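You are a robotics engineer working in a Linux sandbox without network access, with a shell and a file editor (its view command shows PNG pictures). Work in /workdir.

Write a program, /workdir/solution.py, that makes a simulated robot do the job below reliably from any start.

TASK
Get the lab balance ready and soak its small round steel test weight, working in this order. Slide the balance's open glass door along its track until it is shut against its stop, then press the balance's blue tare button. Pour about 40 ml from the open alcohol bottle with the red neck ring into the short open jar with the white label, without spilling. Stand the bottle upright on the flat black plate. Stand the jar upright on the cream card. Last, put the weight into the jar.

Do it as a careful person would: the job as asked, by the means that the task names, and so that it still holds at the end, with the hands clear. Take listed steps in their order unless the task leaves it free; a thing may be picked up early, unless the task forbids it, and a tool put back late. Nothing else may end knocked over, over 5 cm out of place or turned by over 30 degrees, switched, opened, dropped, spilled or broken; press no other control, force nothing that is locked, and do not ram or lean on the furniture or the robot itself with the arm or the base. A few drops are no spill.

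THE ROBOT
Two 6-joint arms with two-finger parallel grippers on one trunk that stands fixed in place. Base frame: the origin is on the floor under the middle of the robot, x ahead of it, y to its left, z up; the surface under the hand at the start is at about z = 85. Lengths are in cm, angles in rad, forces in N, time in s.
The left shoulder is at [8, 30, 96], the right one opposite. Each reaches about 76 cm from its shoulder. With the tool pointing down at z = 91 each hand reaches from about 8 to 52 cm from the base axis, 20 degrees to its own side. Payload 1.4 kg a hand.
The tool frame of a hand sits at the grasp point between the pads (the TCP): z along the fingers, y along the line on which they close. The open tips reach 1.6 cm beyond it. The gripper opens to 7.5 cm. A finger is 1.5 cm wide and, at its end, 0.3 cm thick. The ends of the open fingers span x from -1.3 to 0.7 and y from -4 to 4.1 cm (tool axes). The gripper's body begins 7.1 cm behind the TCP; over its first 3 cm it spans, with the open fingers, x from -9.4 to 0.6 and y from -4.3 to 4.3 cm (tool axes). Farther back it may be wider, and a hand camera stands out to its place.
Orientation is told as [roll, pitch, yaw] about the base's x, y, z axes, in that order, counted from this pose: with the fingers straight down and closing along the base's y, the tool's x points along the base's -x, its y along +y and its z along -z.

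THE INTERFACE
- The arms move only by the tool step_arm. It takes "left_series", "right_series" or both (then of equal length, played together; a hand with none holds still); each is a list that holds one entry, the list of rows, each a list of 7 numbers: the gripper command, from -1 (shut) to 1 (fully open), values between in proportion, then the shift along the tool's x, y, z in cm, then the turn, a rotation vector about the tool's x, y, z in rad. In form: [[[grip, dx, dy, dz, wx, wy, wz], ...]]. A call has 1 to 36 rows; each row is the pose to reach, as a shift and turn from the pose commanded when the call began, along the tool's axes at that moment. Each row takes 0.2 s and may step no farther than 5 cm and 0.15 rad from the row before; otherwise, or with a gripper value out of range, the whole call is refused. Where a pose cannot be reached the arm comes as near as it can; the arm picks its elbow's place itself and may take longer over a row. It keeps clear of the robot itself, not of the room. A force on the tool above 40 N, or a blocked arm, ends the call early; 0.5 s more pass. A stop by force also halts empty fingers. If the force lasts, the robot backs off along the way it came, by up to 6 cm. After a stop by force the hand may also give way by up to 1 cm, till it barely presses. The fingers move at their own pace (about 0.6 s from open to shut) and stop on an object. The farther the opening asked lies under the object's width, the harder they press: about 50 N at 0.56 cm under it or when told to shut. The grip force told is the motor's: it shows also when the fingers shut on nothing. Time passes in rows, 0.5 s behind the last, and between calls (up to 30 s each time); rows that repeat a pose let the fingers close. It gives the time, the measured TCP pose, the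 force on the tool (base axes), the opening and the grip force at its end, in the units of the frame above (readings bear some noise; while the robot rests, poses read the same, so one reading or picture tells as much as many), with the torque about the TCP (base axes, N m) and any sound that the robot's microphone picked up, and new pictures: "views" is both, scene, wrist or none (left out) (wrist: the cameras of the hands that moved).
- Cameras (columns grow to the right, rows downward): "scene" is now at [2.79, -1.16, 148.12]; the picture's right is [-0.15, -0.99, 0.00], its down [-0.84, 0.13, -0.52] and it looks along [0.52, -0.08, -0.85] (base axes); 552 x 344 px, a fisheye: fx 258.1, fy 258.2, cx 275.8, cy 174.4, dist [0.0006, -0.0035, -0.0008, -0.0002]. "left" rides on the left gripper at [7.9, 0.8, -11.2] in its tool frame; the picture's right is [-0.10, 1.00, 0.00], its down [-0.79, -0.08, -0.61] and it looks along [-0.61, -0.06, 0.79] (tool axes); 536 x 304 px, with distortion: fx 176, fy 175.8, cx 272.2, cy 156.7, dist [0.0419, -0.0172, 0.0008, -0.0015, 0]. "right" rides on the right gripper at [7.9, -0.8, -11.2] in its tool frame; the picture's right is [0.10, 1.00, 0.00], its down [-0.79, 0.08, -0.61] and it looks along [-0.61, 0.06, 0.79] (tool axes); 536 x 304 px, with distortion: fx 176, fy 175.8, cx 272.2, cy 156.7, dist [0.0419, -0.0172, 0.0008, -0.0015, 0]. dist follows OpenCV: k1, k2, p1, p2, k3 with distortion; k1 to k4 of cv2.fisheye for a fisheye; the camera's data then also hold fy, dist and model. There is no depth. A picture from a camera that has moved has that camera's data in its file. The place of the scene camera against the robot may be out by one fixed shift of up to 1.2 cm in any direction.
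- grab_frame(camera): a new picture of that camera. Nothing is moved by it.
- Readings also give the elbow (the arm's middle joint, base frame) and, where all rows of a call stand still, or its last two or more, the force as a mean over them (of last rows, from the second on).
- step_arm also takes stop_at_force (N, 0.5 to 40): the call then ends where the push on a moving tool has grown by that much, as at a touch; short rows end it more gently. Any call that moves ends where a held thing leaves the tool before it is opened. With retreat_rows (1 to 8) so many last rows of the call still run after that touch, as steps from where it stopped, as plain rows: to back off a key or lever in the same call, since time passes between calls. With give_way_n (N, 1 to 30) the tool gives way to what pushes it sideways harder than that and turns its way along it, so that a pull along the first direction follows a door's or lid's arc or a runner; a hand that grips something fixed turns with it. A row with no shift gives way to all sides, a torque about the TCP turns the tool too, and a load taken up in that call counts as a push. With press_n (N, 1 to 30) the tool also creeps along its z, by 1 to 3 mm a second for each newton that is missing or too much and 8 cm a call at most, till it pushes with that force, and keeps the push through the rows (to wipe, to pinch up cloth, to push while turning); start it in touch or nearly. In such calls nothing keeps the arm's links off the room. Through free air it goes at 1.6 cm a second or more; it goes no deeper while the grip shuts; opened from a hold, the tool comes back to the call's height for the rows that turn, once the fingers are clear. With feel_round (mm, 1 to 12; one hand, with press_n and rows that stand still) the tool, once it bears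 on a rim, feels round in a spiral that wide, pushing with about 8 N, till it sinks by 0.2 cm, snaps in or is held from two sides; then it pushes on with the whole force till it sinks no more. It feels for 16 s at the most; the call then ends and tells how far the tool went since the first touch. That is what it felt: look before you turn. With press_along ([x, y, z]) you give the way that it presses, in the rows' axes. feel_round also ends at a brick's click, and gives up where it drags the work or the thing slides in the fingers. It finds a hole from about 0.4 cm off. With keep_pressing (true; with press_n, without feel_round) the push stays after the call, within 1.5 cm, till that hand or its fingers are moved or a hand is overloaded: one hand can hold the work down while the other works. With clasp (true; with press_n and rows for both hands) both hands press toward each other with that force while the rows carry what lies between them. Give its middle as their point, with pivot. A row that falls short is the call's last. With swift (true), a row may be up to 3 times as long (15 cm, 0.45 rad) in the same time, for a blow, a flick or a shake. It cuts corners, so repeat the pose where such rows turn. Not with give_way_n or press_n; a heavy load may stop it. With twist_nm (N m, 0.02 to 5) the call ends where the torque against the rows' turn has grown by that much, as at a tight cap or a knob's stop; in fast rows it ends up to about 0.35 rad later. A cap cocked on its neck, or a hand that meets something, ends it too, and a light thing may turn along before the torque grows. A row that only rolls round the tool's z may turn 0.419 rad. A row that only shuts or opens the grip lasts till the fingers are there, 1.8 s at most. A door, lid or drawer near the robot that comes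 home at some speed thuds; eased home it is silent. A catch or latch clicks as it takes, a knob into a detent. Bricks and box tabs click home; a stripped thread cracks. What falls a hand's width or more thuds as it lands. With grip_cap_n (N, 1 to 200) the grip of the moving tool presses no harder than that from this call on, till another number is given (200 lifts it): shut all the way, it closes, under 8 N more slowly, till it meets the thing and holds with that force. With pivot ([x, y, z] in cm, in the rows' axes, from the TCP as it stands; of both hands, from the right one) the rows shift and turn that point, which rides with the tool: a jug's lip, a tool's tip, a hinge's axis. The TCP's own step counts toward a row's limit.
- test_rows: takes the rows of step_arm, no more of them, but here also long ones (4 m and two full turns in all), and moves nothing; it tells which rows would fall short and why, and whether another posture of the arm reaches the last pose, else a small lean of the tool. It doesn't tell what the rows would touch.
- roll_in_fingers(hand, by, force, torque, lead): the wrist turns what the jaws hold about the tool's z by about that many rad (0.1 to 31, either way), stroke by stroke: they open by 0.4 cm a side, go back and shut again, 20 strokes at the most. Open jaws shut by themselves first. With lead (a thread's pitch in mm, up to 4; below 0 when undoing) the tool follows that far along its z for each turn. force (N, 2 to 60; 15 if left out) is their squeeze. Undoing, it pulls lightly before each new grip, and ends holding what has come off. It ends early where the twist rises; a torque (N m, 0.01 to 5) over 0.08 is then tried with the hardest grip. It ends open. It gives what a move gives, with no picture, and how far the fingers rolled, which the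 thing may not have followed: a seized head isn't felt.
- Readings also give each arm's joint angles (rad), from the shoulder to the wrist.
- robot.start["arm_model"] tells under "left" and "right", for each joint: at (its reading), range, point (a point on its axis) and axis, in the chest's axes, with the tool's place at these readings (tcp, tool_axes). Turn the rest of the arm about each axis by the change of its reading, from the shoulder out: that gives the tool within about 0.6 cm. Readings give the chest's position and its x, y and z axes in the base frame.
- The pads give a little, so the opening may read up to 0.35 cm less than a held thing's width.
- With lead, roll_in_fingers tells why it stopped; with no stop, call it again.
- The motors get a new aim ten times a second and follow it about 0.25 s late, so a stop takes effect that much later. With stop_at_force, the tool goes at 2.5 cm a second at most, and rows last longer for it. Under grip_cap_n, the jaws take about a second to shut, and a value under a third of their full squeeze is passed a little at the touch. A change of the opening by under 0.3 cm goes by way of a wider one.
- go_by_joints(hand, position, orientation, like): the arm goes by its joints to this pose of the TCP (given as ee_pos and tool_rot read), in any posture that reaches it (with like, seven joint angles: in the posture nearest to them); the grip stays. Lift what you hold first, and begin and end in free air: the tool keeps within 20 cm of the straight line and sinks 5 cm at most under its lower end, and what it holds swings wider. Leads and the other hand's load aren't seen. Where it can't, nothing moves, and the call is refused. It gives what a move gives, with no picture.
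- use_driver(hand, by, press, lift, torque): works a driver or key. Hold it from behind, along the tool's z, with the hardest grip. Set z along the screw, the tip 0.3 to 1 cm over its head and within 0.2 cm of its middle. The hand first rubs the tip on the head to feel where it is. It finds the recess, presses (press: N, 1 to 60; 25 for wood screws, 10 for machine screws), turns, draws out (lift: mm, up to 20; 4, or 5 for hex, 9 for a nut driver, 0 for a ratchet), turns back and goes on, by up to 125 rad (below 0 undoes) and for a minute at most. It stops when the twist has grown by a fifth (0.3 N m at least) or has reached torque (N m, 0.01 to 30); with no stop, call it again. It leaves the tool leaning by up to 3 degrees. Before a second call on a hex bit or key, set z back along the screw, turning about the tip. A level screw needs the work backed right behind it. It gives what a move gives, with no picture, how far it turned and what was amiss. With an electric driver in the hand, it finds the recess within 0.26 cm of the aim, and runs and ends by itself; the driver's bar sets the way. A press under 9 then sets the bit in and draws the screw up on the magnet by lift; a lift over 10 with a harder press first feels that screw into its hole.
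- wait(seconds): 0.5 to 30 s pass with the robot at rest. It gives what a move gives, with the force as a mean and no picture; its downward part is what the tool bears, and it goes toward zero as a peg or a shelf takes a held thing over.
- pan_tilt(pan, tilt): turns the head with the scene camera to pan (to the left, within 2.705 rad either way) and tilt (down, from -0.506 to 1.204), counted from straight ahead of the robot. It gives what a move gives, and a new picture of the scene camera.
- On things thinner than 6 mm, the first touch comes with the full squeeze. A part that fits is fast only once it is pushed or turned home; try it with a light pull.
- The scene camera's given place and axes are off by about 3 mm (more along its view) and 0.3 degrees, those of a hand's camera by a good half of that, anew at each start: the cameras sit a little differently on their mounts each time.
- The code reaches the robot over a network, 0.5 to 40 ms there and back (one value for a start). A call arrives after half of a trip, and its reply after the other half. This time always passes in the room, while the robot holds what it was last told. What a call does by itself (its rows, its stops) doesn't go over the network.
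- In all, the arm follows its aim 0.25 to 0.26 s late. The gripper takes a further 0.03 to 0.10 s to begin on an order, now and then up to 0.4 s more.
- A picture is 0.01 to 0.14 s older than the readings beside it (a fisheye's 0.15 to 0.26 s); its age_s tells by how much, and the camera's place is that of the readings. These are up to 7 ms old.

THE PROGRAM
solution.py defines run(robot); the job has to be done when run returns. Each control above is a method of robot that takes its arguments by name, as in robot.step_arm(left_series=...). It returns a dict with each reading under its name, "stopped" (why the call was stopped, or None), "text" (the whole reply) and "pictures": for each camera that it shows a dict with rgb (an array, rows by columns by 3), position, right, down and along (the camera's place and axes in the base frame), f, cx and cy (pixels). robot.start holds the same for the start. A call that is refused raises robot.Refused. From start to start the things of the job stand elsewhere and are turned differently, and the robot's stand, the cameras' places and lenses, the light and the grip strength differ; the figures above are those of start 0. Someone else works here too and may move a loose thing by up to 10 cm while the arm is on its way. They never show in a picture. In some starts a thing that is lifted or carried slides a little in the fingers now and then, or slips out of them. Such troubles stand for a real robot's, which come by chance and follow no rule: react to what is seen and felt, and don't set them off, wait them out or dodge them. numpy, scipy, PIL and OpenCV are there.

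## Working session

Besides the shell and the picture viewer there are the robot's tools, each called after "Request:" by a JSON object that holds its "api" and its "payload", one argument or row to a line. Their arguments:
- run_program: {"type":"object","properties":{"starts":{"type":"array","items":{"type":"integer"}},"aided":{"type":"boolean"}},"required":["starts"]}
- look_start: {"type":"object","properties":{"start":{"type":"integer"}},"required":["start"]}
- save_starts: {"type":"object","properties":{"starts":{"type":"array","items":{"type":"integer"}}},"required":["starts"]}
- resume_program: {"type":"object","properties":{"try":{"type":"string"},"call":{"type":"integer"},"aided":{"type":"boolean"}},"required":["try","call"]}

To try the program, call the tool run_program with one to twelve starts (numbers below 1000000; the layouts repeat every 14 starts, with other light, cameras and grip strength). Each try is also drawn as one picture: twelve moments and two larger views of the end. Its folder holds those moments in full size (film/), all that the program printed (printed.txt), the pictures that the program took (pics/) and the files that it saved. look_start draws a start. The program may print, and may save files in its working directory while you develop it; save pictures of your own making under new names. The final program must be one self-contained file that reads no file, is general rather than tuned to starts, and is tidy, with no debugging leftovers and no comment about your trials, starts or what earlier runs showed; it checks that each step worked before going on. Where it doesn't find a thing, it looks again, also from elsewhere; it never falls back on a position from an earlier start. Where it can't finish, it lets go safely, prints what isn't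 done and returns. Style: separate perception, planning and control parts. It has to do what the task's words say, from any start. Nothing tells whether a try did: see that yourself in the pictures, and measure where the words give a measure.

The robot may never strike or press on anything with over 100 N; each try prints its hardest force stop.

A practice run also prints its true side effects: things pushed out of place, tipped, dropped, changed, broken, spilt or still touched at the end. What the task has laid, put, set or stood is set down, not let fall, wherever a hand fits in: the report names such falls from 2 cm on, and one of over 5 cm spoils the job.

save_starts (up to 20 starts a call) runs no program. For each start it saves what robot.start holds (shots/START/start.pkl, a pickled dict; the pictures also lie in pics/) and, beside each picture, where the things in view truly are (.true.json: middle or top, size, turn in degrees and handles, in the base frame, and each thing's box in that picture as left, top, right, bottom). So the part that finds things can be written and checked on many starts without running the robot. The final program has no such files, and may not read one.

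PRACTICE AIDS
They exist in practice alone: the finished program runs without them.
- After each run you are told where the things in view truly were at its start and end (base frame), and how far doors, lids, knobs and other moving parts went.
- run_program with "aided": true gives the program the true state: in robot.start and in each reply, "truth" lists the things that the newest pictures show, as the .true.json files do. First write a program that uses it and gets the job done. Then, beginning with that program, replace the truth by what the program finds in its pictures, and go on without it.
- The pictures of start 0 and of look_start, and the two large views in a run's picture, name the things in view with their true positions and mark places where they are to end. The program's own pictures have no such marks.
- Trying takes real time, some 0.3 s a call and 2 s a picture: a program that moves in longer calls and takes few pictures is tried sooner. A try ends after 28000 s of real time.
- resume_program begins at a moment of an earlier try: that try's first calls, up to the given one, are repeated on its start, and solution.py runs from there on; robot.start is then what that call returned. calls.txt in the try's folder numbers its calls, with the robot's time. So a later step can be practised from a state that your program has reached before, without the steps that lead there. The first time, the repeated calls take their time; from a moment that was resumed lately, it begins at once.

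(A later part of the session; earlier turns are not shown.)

View /tmp/v.png

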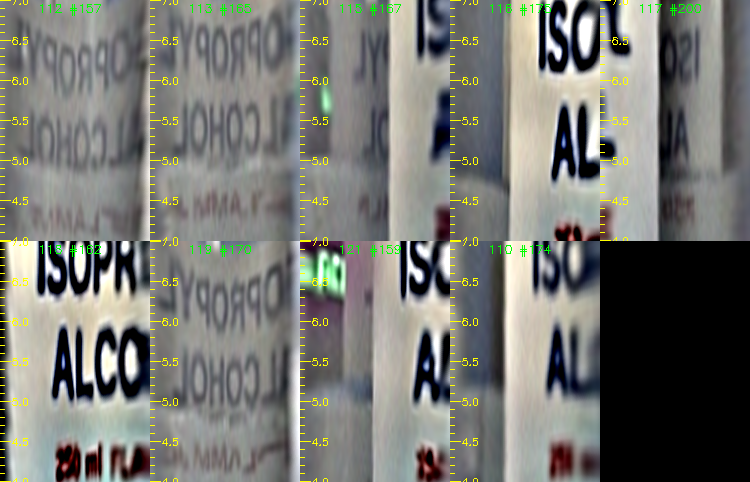

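```bash
cd /workdir && cat src/1a_camera.py src/1b_bodies.py src/1e_colours.py
```

```text
# ======================================================================================
# Perception
# ======================================================================================

class View:
    """A picture with the lens and the pose of the camera that took it."""

    def __init__(self, picture):
        self.rgb = np.ascontiguousarray(picture["rgb"])
        self.size = np.array(self.rgb.shape[1::-1])
        axes = np.array([picture["right"], picture["down"], picture["along"]], float).T
        self.pose = Pose(np.array(picture["position"], float), rot(rotvec(axes)))
        self.focal = np.array([picture["f"], picture.get("fy", picture["f"])])
        self.centre = np.array([picture["cx"], picture["cy"]])
        self.lens = np.array(picture["dist"], float)
        self.fisheye = picture["model"] == "fisheye"

    def pixels(self, seen):
        """Where points that are given in the camera's own axes show in the picture."""
        x, y, z, k = seen[..., 0], seen[..., 1], seen[..., 2], self.lens
        if self.fisheye:
            r = np.hypot(x, y) + 1e-9
            angle = np.arctan2(r, z)
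            gain = angle * np.polyval([k[3], k[2], k[1], k[0], 1], angle ** 2) / r
            return np.stack([x * gain, y * gain], -1) * self.focal + self.centre
        x, y = x / np.maximum(z, 0.01), y / np.maximum(z, 0.01)
        r2 = np.minimum(x * x + y * y, 3.6)
        gain = np.polyval([k[4], k[1], k[0], 1], r2) + 2 * np.clip(k[2] * y + k[3] * x, -0.02, 0.02)
        return np.stack([x * gain + k[3] * r2, y * gain + k[2] * r2], -1) * self.focal + self.centre

    def sights(self, pixels):
        """The directions, in the camera's own axes, in which these pixels look."""
        flat = ((np.asarray(pixels, float) - self.centre) / self.focal).reshape(-1, 1, 2)
        if self.fisheye:
            flat = cv2.fisheye.undistortPoints(flat, np.eye(3), self.lens)
        else:
            flat = cv2.undistortPointsIter(flat, np.eye(3), self.lens, None, None, (3, 20, 1e-6))
        return unit(np.c_[flat.reshape(-1, 2), np.ones(len(flat))]).reshape(np.shape(pixels)[:-1] + (3,))

    def shows(self, pixels, margin=2):
        return ((pixels >= margin) & (pixels <= self.size - 1 - margin)).all(-1)


class Convex:
    """The convex hull of some points."""

    def __init__(self, points):
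        points = np.array(points, float)
        hull = ConvexHull(points)
        self.corners, self.planes = points[hull.vertices], hull.equations
        faces, corners = np.nonzero(hull.neighbors > np.arange(len(hull.neighbors))[:, None])
        self.faces = np.stack([faces, hull.neighbors[faces, corners]], -1)
        self.edges = points[np.stack([hull.simplices[faces, (corners + k) % 3] for k in (1, 2)], -1)]

    def outline(self, eye):
        facing = self.planes @ np.r_[eye, 1] > 0
        return self.edges[facing[self.faces].sum(1) == 1]

    def depth(self, points):
        return -(points @ self.planes[:, :3].T + self.planes[:, 3]).max(-1)

    def holds(self, points, grow=0.0):
        return self.depth(points) > -grow

    def covers(self, eye, points, grow=0.0, reach=1.0):
        """Whether the sights from the eye to these points, reach times as long, pass through it."""
        slopes = (points - eye) @ self.planes[:, :3].T + 1e-12
        crossings = (grow - self.planes @ np.r_[eye, 1]) / slopes
        return np.where(slopes < 0, crossings, 0).max(1) < np.where(slopes > 0, crossings, reach).min(1)


class Body:
    """How a thing looks: convex parts, rings (radius, height, half thickness), and its error in cm."""

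    def __init__(self, parts, rings=(), error=0.04):
        self.parts, self.rings, self.error = [Convex(part) for part in parts], rings, error
        corners = np.vstack(parts)
        self.middle = (corners.min(0) + corners.max(0)) / 2
        self.size = norm(corners - self.middle).max()

    def outline(self, eye, count):
        """Evenly spread points on the edges that the eye sees, and the edges' directions."""
        groups = [part.outline(eye) for part in self.parts]
        for radius, height, thickness in self.rings:
            line = circle(radius, height, 32)
            aside = unit(np.cross(np.cross(UP, line), line - eye))
            for offset in {-thickness, thickness}:
                groups.append(np.stack([line + offset * aside, np.roll(line + offset * aside, 1, 0)], 1))
        edges, owner = np.vstack(groups), np.repeat(np.arange(len(groups)), [len(group) for group in groups])
        ends = np.r_[0, np.cumsum(norm(unit(edges[:, 1] - eye) - unit(edges[:, 0] - eye)))]
        index = np.interp((np.arange(count) + 0.5) / count * ends[-1], ends, np.arange(len(ends)))
        whole = index.astype(int)
        spans = edges[whole, 1] - edges[whole, 0]
        points, shown = edges[whole, 0] + (index - whole)[:, None] * spans, np.ones(count, bool)
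        for k, part in enumerate(self.parts):
            others = (owner[whole] != k) & (owner[whole] < len(self.parts))
            shown &= ~(others & part.covers(eye, points, reach=9.0))
        return points[shown], unit(spans[shown])

    def covers(self, eye, points, grow=0.0):
        return np.any([part.covers(eye, points, grow) for part in self.parts], 0)


BALL = unit(np.array([way for way in product((-1, 0, 1), repeat=3) if any(way)], float))


def box(low, high):
    return lattice(*zip(low, high))


def turned(*profile):
    return np.vstack([circle(radius, height, 32) for radius, height in profile])


def rounded(*corners):
    """Points of a block with rounded edges, from the middles of the corners on its +y side."""
    return np.vstack([0.64 * BALL + (x, side * y, z) for (x, y, z), side in product(corners, (-1, 1))])


def flat_body(name):
    length, width, thickness = FLATS[name]
    return Body([box((-length / 2, -width / 2, 0), (length / 2, width / 2, thickness))])


def on_panel(points):
    """Points given from the tare button (down the panel, toward the door's side, out of the panel)."""
    normal = Balance.PANEL_NORMAL
    return Balance.BUTTON + points @ np.array([(normal[2], 0, -normal[0]), (0, 1, 0), normal])


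def hand_body(opening):
    fingers = [finger_balls(opening, (side,))[:, :3] for side in (-1, 1)]
    return Body(fingers + [box((-9.9, -4.6, -22), (0.9, 4.6, -6.0))])


def forearm_body(links):
    return Body([np.vstack([ball + (LINK_RADIUS + 1) * BALL for ball in links[:-1]])])


def fingertips_body(opening):
    corners = [(0.65, 0.02, 1.52), (0.65, 0.24, 1.52), (-0.6, 0.02, 1.52), (-0.6, 0.12, 1.52),
               (0.65, 0.07, -1.5), (0.65, 0.8, -1.5), (-3.07, 0.07, -1.5), (-3.07, 0.17, -1.5)]
    return Body([(np.array(corners) + (0, opening / 2, 0)) * (1, side, 1) for side in (-1, 1)])


BODIES = {
    "bottle": Body([turned(*SHAPES["bottle"].profile[:5]), turned(*SHAPES["bottle"].profile[4:])],
                   [(1.815, 11.0, 0.145)]),
    "jar": Body([turned(*SHAPES["jar"].profile[:4])], [(2.45, 7.35, 0.145), (2.81, 1.34, 0), (2.81, 6.35, 0)]),
    "beaker": Body([turned(*SHAPES["beaker"].profile)], [(3.7, 9.5, 0)], error=0.2),
    "weight": Body([turned(*SHAPES["weight"].profile[part] - (0.035, 0))
                    for part in (slice(3), slice(3, 5), slice(4, None))]),
    "plate": flat_body("plate"),
    "card": flat_body("card"),
    "balance": Body([rounded((-16, 9.65, 1.4), (6, 9.65, 1.4), (6, 10, 7.3), (-15.8, 10, 7.3)),
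                     rounded((5, 9.4, 1.4), (16.2, 9.4, 1.4), (14.75, 9.5, 3.1), (5, 9.5, 7.2)),
                     rounded((-15.85, 9.9, 8), (-11.65, 9.9, 8), (-11.65, 9.9, 30.4), (-15.85, 9.9, 30.4)),
                     box((5.6, 9.75, 8), (6.5, 10.6, 31)), box((5.6, -10.6, 8), (6.5, -9.75, 31))], error=0.15),
    "button": Body([on_panel(box((-0.67, -1.06, -0.3), (0.67, 1.06, -0.05))),
                    on_panel(box((-1.76, -13.1, -0.26), (1.84, -3.0, -0.24)))]),
    "knob": Body([turned((0.55, -1.43), (0.67, 0.35), (0.52, 0.5))[:, (0, 2, 1)] + Balance.KNOB_SHUT]),
}
# How a thing rests on the bench: its pose against the spot where it is.
STANDING = Pose(np.zeros(3), np.eye(3))
LYING = Pose(np.array([-WEIGHT_MIDDLE, 0.0, SHAPES["weight"].radius]), rot([0, np.pi / 2, 0]))
# The least share of its outline that must lie on edges for a thing to count as seen.
LEAST_QUALITY = {"balance": 0.65, "button": 0.62, "knob": 0.5, "card": 0.62, "plate": 0.6, "bottle": 0.43,
                 "jar": 0.42, "beaker": 0.48, "weight": 0.56, "lying weight": 0.33, "fingers": 0.7}


def ramp(x, low, high):
    return np.clip((x - low) / (high - low), 0, 1)


def bench_grid(middle, radius, step):
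    offsets = np.arange(-radius, radius + step / 2, step)
    grid = np.stack(np.meshgrid(offsets, offsets, [0.0], indexing="ij"), -1).reshape(-1, 3)
    return level(middle) + UP * BENCH + grid[norm(grid) <= radius]


def colour_classes(view, camera):
    """How much each pixel looks like each material, judged against the bench's blue mat."""
    logs = np.log(np.float32(view.rgb) + 6)
    pixels = view.pixels(within(camera, bench_grid(np.array([52.0, 0, 0]), 45, 1.0)))
    seen = sample(logs, pixels[view.shows(pixels)] if view.shows(pixels).sum() > 50 else pixels)
    seen = seen[seen.mean(1) >= np.percentile(seen.mean(1), 30)]
    blueness = seen[:, 2] - seen[:, 0]
    mat = np.median(seen[blueness >= np.percentile(blueness, 65)], 0)
    for _ in range(3):
        mat = np.average(seen, 0, np.exp(-(norm(seen - mat) / 0.15) ** 2) + 1e-9)
    red, green, blue = np.moveaxis(np.float32(logs - mat), 2, 0)
    light, warmth, tint = (red + green + blue) / 3, red - blue, green - (red + blue) / 2
    plain = ramp(abs(tint + 0.02), 0.14, 0.08)
    grey = ramp(warmth, 0.08, 0.22) * plain
    return {"mat": ramp(abs(warmth), 0.2, 0.08) * plain * ramp(light, -0.6, -0.35) * ramp(light, 0.35, 0.2),
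            "cream": ramp(warmth, 0.38, 0.47) * ramp(light, 0.1, 0.35) * plain,
            "dark": ramp(light, -0.6, -0.95),
            "grey": grey,
            "white": grey * ramp(light, -0.25, 0.05) * ramp(warmth, 0.55, 0.45),
            "steel": grey * ramp(light, 0.35, 0.15),
            "red": cv2.dilate(ramp(tint, -0.08, -0.2) * ramp(warmth, 0.3, 0.5), np.ones((2, 2), np.uint8)),
            "glint": ramp(norm(logs - cv2.medianBlur(logs, 5)), 0.04, 0.25)}


def round_about(radius, heights):
    """Points before and beside a round thing whose x axis faces the camera."""
    front = circle(radius, 0, 12)
    return np.vstack([front[front[:, 0] > 0.1], lattice([0], (-radius, radius), heights)])


def flat_template(name, material, least):
    x, y = np.array(FLATS[name][:2]) / 2
    inside = lattice(np.linspace(0.8 - x, x - 0.8, 5), np.linspace(0.8 - y, y - 0.8, 4), [0])
    outside = np.vstack([lattice(np.linspace(-x, x, 5), (-y - 1, y + 1), [0]),
                         lattice((-x - 1, x + 1), np.linspace(-y, y, 4), [0])])
    return Template(1.5, 180, least, [(material, 0.7, inside), (material, -0.6, outside), ("clear", 0.3, outside)])


# A search pattern: its step in cm, the turns to try in degrees (0: it faces the camera), the least
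# score of a find, and (material, weight, points) for what the picture should show.
Template = namedtuple("Template", "step span least marks")
TEMPLATES = {
    "balance": Template(2.0, 360, 0.75, [
        ("white", 0.3, lattice(np.linspace(-14, 14, 8), (-8, 0, 8), [3])),
        ("white", 0.25, lattice([-14], (-8, 0, 8), (12, 20, 28))),
        ("white", 0.15, np.vstack([lattice([6], (-10.2, 10.2), (14, 18, 22, 26, 30))])),
        ("white", -0.2, np.vstack([circle(2.5, 10.1, 6) + (-2.6, 0, 0), lattice([-14], (-6, 6), [36])])),
        ("mat", 0.3, np.vstack([lattice(np.linspace(-14, 16, 7), [13], [0]), lattice([19.5], (-6, 0, 6, 11), [0])]))]),
    "card": flat_template("card", "cream", 0.65),
    "plate": flat_template("plate", "dark", 0.8),
    "bottle": Template(0.8, 0, 0.75, [
        ("red", 0.6, circle(1.85, 11, 12)), ("red", -0.3, lattice([0], [0], (7, 11))),
        ("grey", 0.35, lattice([0], (-2, 0, 2), (0.5, 2.5, 4.5, 6.5))), ("clear", 0.2, round_about(4.2, (0, 2, 4)))]),
    "jar": Template(0.8, 0, 0.85, [
        ("white", 0.35, circle(2.45, 7.35, 12)), ("grey", 0.4, lattice([0.8], (-2, 0, 2), (0, 1.5, 3))),
        ("clear", 0.4, round_about(3.9, (0, 2, 4, 6))), ("red", -0.3, circle(1.85, 11, 12))]),
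    "beaker": Template(0.8, 0, 0.75, [
        ("glint", 0.5, circle(3.7, 9.5, 16)), ("glint", 0.4, circle(3.2, 0.2, 12)),
        ("mat", 0.4, lattice([0], (-2, 0, 2), (5, 9.5))), ("clear", 0.2, round_about(4.8, (0, 3, 6)))]),
    "weight": Template(0.5, 0, 0.8, [
        ("steel", 0.6, lattice([0], (-0.6, 0, 0.6), (0.3, 1.2, 2.1))),
        ("clear", 0.5, np.vstack([round_about(2.5, (0, 2, 4)), [(-2, 0, 4.5)]])),
        ("steel", -0.4, np.vstack([round_about(2.5, (0, 2, 4)), [(-2, 0, 4.5)]]))]),
}


def template_scores(view, camera, classes, template, places):
    """How well a template fits at each place (x, y, yaw)."""
    feet = np.c_[places[:, :2], np.full(len(places), BENCH)]
    yaws = places[:, 2] if template.span else np.arctan2(*(camera.p - feet).T[1::-1])
    frames = np.float32(camera.R.T @ rot(yaws[:, None] * UP))
    origins, scores = np.float32(within(camera, feet)), 0
    for material, weight, points in template.marks:
        pixels = view.pixels(origins[:, None] + np.float32(points) @ np.swapaxes(frames, 1, 2))
        scores = scores + weight * (sample(classes[material], pixels) * view.shows(pixels)).mean(1)
    return scores


def likely_places(view, camera, classes, template, feet, count=6):
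    """The few places (x, y, yaw) near these feet where a template fits best, with their scores."""
    feet = feet[view.shows(view.pixels(within(camera, feet)), 0)]
    if not len(feet):
        return []
    places = np.vstack([np.c_[feet[:, :2], np.full(len(feet), yaw * DEG)] for yaw in range(0, template.span or 1, 12)])
    scores = np.concatenate([template_scores(view, camera, classes, template, part)
                             for part in np.array_split(places, len(places) // 20000 + 1)])
    nearby = lattice(*[np.linspace(-1, 1, 7)] * 2, np.linspace(-1, 1, 7) if template.span else [0])
    found = []
    for _ in range(count):
        best = places[scores.argmax()]
        close = best + nearby * (template.step, template.step, 9 * DEG)
        fine = template_scores(view, camera, classes, template, close)
        found.append((close[fine.argmax()], fine.max()))
        scores[norm(places[:, :2] - best[:2]) < 3 * template.step + 1] = -1
    return found


def silhouette(view, camera, body, pose):
    """Which pixels of a picture a body covers."""
    mask = np.zeros(view.rgb.shape[:2], np.uint8)
    for part in body.parts:
        seen = within(camera, carried(pose, part.corners))
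        if (seen[:, 2] > 1).any():
            pixels = view.pixels(seen[seen[:, 2] > 1]).clip(-999, 999)
            cv2.fillConvexPoly(mask, cv2.convexHull(np.int32((16 * pixels).round())), 1, shift=4)
    return mask


def lying_place(view, camera, classes, place):
    """The place (x, y, yaw) near this one at which the lying weight would cover most steel and least mat."""
    evidence = np.float32(classes["grey"] - 0.6 * classes["clear"] - 0.4 * classes["mat"])
    foot, options = np.r_[place[:2], BENCH], [(0, place)]
    feet = bench_grid(foot, 1.5, 0.2)
    shifts = view.pixels(within(camera, feet + UP)) - view.pixels(within(camera, foot + UP))
    for yaw in np.arange(0, 360, 10) * DEG:
        pixels = np.argwhere(silhouette(view, camera, BODIES["weight"], joined(Pose(foot, rot(UP * yaw)), LYING)))
        if len(pixels):
            scores = sample(evidence, pixels[:, ::-1] + shifts[:, None]).sum(1)
            options.append((scores.max(), np.r_[feet[scores.argmax(), :2], yaw]))
    return max(options, key=lambda option: option[0])[1]


def main_direction(edges, camera):
    """The level direction, within a quarter turn, that most straight edges have."""
    ends = edges.segments()
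    rays = edges.view.sights(ends) @ camera.R.T
    planes = unit(np.cross(rays[:, 0], rays[:, 1]))
    headings, tried = np.arctan2(planes[:, 1], planes[:, 0]), np.arange(0, 90, 0.25) * DEG
    weights = norm(ends[:, 0] - ends[:, 1]) * (abs(planes[:, 2]) > 0.15)
    return tried[(np.exp(-(wrap(4 * (headings - tried[:, None])) / (6 * DEG)) ** 2) @ weights).argmax()]


def mat_corners(view, camera, classes):
    """Points round the large stretches of mat that a picture shows."""
    cells = np.moveaxis(np.indices(Clutter.CELLS[:2] + (1,)), 0, -1)[:, :, 0] + Clutter.LOW
    pixels = view.pixels(within(camera, cells))
    mat = ndimage.binary_opening((sample(classes["mat"], pixels) > 0.5) & view.shows(pixels), iterations=2)
    labels = ndimage.label(mat)[0]
    sizes = np.bincount(labels[mat], minlength=1)
    points = cells[sizes[labels] >= 0.25 * sizes.max()]
    return np.vstack([points - 40 * UP, points + 40 * UP])


def mat_bearing(view):
    """The direction from the robot to the middle of the mat."""
    corners = mat_corners(view, view.pose, colour_classes(view, view.pose))
    return np.percentile(np.arctan2(corners[:, 1], corners[:, 0]), (2, 98)).mean()


class Clutter:
    """The room taken by whatever else stands on the mat: all that one picture cannot show to be free."""

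    LOW, CELLS = np.array([10.0, -100.0, BENCH]), (100, 200, 36)

    def __init__(self, view, camera, classes, bench):
        cells = np.moveaxis(np.indices(self.CELLS), 0, -1) + self.LOW
        pixels = view.pixels(within(camera, cells))
        taken = (sample(classes["mat"], pixels) < 0.2) & view.shows(pixels)
        taken[..., 0] &= (sample(classes["clear"], pixels[:, :, 0]) < 0.2) & bench.holds(cells[:, :, 0], -2)
        self.distances = ndimage.distance_transform_edt(~np.minimum.accumulate(taken, 2))

    def distance(self, points):
        return ndimage.map_coordinates(self.distances, np.moveaxis(points - self.LOW, -1, 0), order=1, cval=50.0)
```

```bash
cd /workdir && cat src/3_control.py; python3 - <<'EOF'
import ast,re,collections
src=open('/workdir/solution.py').read(); tree=ast.parse(src)
defs=set()
for n in ast.walk(tree):
    if isinstance(n,(ast.FunctionDef,ast.ClassDef)): defs.add(n.name)
    if isinstance(n,ast.Name) and isinstance(n.ctx,ast.Store): defs.add(n.id)
    if isinstance(n,ast.Attribute) and isinstance(n.ctx,ast.Store): defs.add(n.attr)
    if isinstance(n,ast.alias): defs.add(n.name)
uses=collections.Counter()
for n in ast.walk(tree):
    if isinstance(n,ast.Name) and isinstance(n.ctx,ast.Load): uses[n.id]+=1
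    if isinstance(n,ast.Attribute) and isinstance(n.ctx,ast.Load): uses[n.attr]+=1
print('unused',[d for d in defs if not uses[d]])
for f in ast.walk(tree):
    if isinstance(f,ast.FunctionDef):
        st={n.id for n in ast.walk(f) if isinstance(n,ast.Name) and isinstance(n.ctx,ast.Store)}|{a.arg for a in f.args.args}
        ld={n.id for n in ast.walk(f) if isinstance(n,ast.Name) and isinstance(n.ctx,ast.Load)}
        top={n.name for n in tree.body if isinstance(n,(ast.FunctionDef,ast.ClassDef))}
        if st-ld-{'_','self'}: print(f.name,'unused local',st-ld-{'_','self'})
        if st&top: print(f.name,'shadows',st&top)
EOF
```

```text
# ======================================================================================
# Control
# ======================================================================================

class Link:
    """The robot's calls, with the newest readings kept and the clicks that were heard counted."""

    def __init__(self, robot):
        self.robot, self.readings, self.clicks = robot, robot.start, 0

    def call(self, tool, **arguments):
        try:
            reply = getattr(self.robot, tool)(**arguments)
        except self.robot.Refused as refusal:
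            raise Failed(f"the robot refused {tool}: {refusal}")
        if "left_ee_pos" in reply:
            self.readings = reply
        self.clicks += "click" in reply["text"]
        return reply

    def pose(self, side):
        R = Rotation.from_euler("xyz", self.readings[side + "_tool_rot"]).as_matrix() @ FINGERS_DOWN
        return Pose(np.array(self.readings[side + "_ee_pos"], float), R)


def paced(path, speed, spin, extra=0.0):
    """Split a path, counted extra cm longer, into calls of poses 0.2 s apart that start and end gently."""
    turns = rotvec(path.R[1:] @ np.swapaxes(path.R[:-1], 1, 2))
    rows = np.maximum((norm(np.diff(path.p, axis=0)) + extra / len(turns)) / speed, norm(turns) / spin) / 0.2
    rows = np.r_[0, np.cumsum(rows + 1e-6)]
    ends = np.linspace(0, rows[-1], int(rows[-1] / 27) + 2)
    for low, high in zip(ends, ends[1:]):
        count = int(np.ceil(high - low)) + 2
        pace = np.r_[np.minimum(np.minimum(np.arange(count) + 1, count - np.arange(count)), 3), 0]
        index = np.interp(low + (high - low) * np.cumsum(pace) / pace.sum(), rows, np.arange(len(rows)))
        whole = np.minimum(index.astype(int), len(turns) - 1)
        part = (index - whole)[:, None]
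        yield Pose(path.p[whole] + part * (path.p[whole + 1] - path.p[whole]),
                   rot(part * turns[whole]) @ path.R[whole])


class Arm:
    """Moves one arm to true poses. Its joints are springs with friction, so the commands lead them."""

    STIFFNESS = np.array([8000, 8000, 8000, 1000, 1000, 1000.0])
    PLAY = np.array([0.24, 0.2, 0.3, 0.42, 0.34, 0.27]) * DEG
    MOST_TRIM = np.array([0.7, 1.2, 1.2, 2.0, 1.0, 1.0]) * DEG

    def __init__(self, link, true):
        self.link, self.true, self.side, self.kinematics = link, true, true.side, true.kinematics
        self.command, self.grip, self.force = true.reading, 1.0, np.zeros(3)

    @property
    def pose(self):
        return self.true.tool().pose

    @property
    def opening(self):
        return self.true.opening

    def _lead(self, q, force):
        """By how much the joints' commands must lead for the tool to exert this force."""
        tool, points, axes = self.kinematics.forward(q)
        return np.cross(axes, tool.p - points) @ force / self.STIFFNESS

    def _play(self, q):
        """By how much the commands must lead for the joints to move; the shoulder's friction grows with its load."""
        reach = norm(level(carried(self.kinematics.forward(q)[0], TrueArm.HAND_MIDDLE) - self.kinematics.base))
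        return self.PLAY + np.eye(6)[1] * 0.019 * DEG * max(reach - self.kinematics.shoulder[0] - 22, 0)

    def _led(self, reading, lead):
        """The command that is ahead of a reading by these joint angles."""
        q = self.kinematics.joints(reading)
        led = np.clip(q + lead, *(self.kinematics.limits.T + [[0.02], [-0.02]]))
        plain, ahead = self.kinematics.forward(q)[0], self.kinematics.forward(led)[0]
        return Pose(reading.p + ahead.p - plain.p, ahead.R @ plain.R.T @ reading.R)

    def _trim(self):
        """How far the joints' commands are ahead of their readings, beyond what the force needs."""
        q = self.kinematics.joints(self.true.reading)
        return self.kinematics.joints(self.command) - q - self._lead(q, self.force)

    def _send(self, poses, **options):
        """Play commanded poses; False if the robot ended the call early."""
        steps = through(self.command, *poses, spacing=4.8, turn=0.145)
        for first in range(1, len(steps.p), 36):
            part, (p, R) = at(steps, slice(first, first + 36)), self.command
            rows = np.c_[np.full(len(part.p), self.grip), (part.p - p) @ R, rotvec(R.T @ part.R)]
            reply = self.link.call("step_arm", **{self.side + "_series": [rows.tolist()]}, **options)
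            ended = reply["stopped"] or "out of reach" in reply["text"]
            if ended:
                self.link.call("wait", seconds=0.6)
            self.true.note(self.link.pose(self.side), self.link.readings[self.side + "_opening"])
            if ended:
                self.command, self.force = self.true.reading, np.zeros(3)
                return False
            self.command = at(part, -1)
        return True

    def follow(self, path, speed=15.0, spin=0.6, force=None, fresh=False):
        """Move along a path, the tool's push changing to force on the way. fresh forgets the trim."""
        force = self.force if force is None else np.array(force, float)
        for poses in paced(path, speed, spin, norm(force - self.force) / 1.5):
            q, trim = self.kinematics.joints(self.true.reading), self._trim()
            most = self._play(q)
            play = np.clip(trim, -most, most)
            trim = np.clip(0 if fresh else 0.8 * (trim - play), -self.MOST_TRIM, self.MOST_TRIM)
            commands = []
            for p, R, push in zip(poses.p, poses.R, np.linspace(self.force, force, len(poses.p) + 1)[1:]):
                reading = self.true.reading_for(Pose(p, R))
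                goal = self.kinematics.joints(reading)
                most = self._play(goal)
                play, q = np.clip(play + 6 * (goal - q), -most, most), goal
                commands.append(self._led(reading, play + trim + self._lead(q, push)))
            self.force = force
            if not self._send(commands):
                return False
        return True

    def move(self, *poses, **how):
        return self.follow(through(self.pose, *poses), **how)

    def settle(self, goal, tolerance=0.15, tries=4):
        """In free air, correct until the tool is at goal; gives the distance that is left."""
        for _ in range(tries):
            if norm(self.pose.p - goal.p) < tolerance and norm(rotvec(self.pose.R @ goal.R.T)) < tolerance * 4 * DEG:
                break
            self.move(goal, speed=5.0, spin=0.3)
        return norm(self.pose.p - goal.p)

    def set_opening(self, width, **options):
        grip = float(np.clip(2 * width / OPEN - 1, -1, 1))
        if grip > self.grip and norm(rotvec(self.command.R @ self.true.reading.R.T)) > 2 * DEG:
            # A strained arm would spring when the fingers open.
            self.force = np.zeros(3)
            self._send([self.true.reading] * 3)
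        if grip != self.grip:
            self.grip = grip
            self._send([self.command] * 4, **options)


unused ['_', 'numpy', 'run', '__init__', '__contains__', '__getitem__']
paced shadows {'turns'}
```

```bash
cd /workdir && python3 - <<'EOF'
import re
s=open('src/3_control.py').read()
a=s.index('def paced'); b=s.index('class Arm')
s=s[:a]+re.sub(r'\bturns\b','twists',s[a:b])+s[b:]
open('src/3_control.py','w').write(s)
EOF
./build.sh; awk 'length>120{print FILENAME": "FNR}' solution.py; cp solution.py dev/final_036.py; rm -rf dev/src_036; cp -r src dev/src_036
```

```text
2447 solution.py
```

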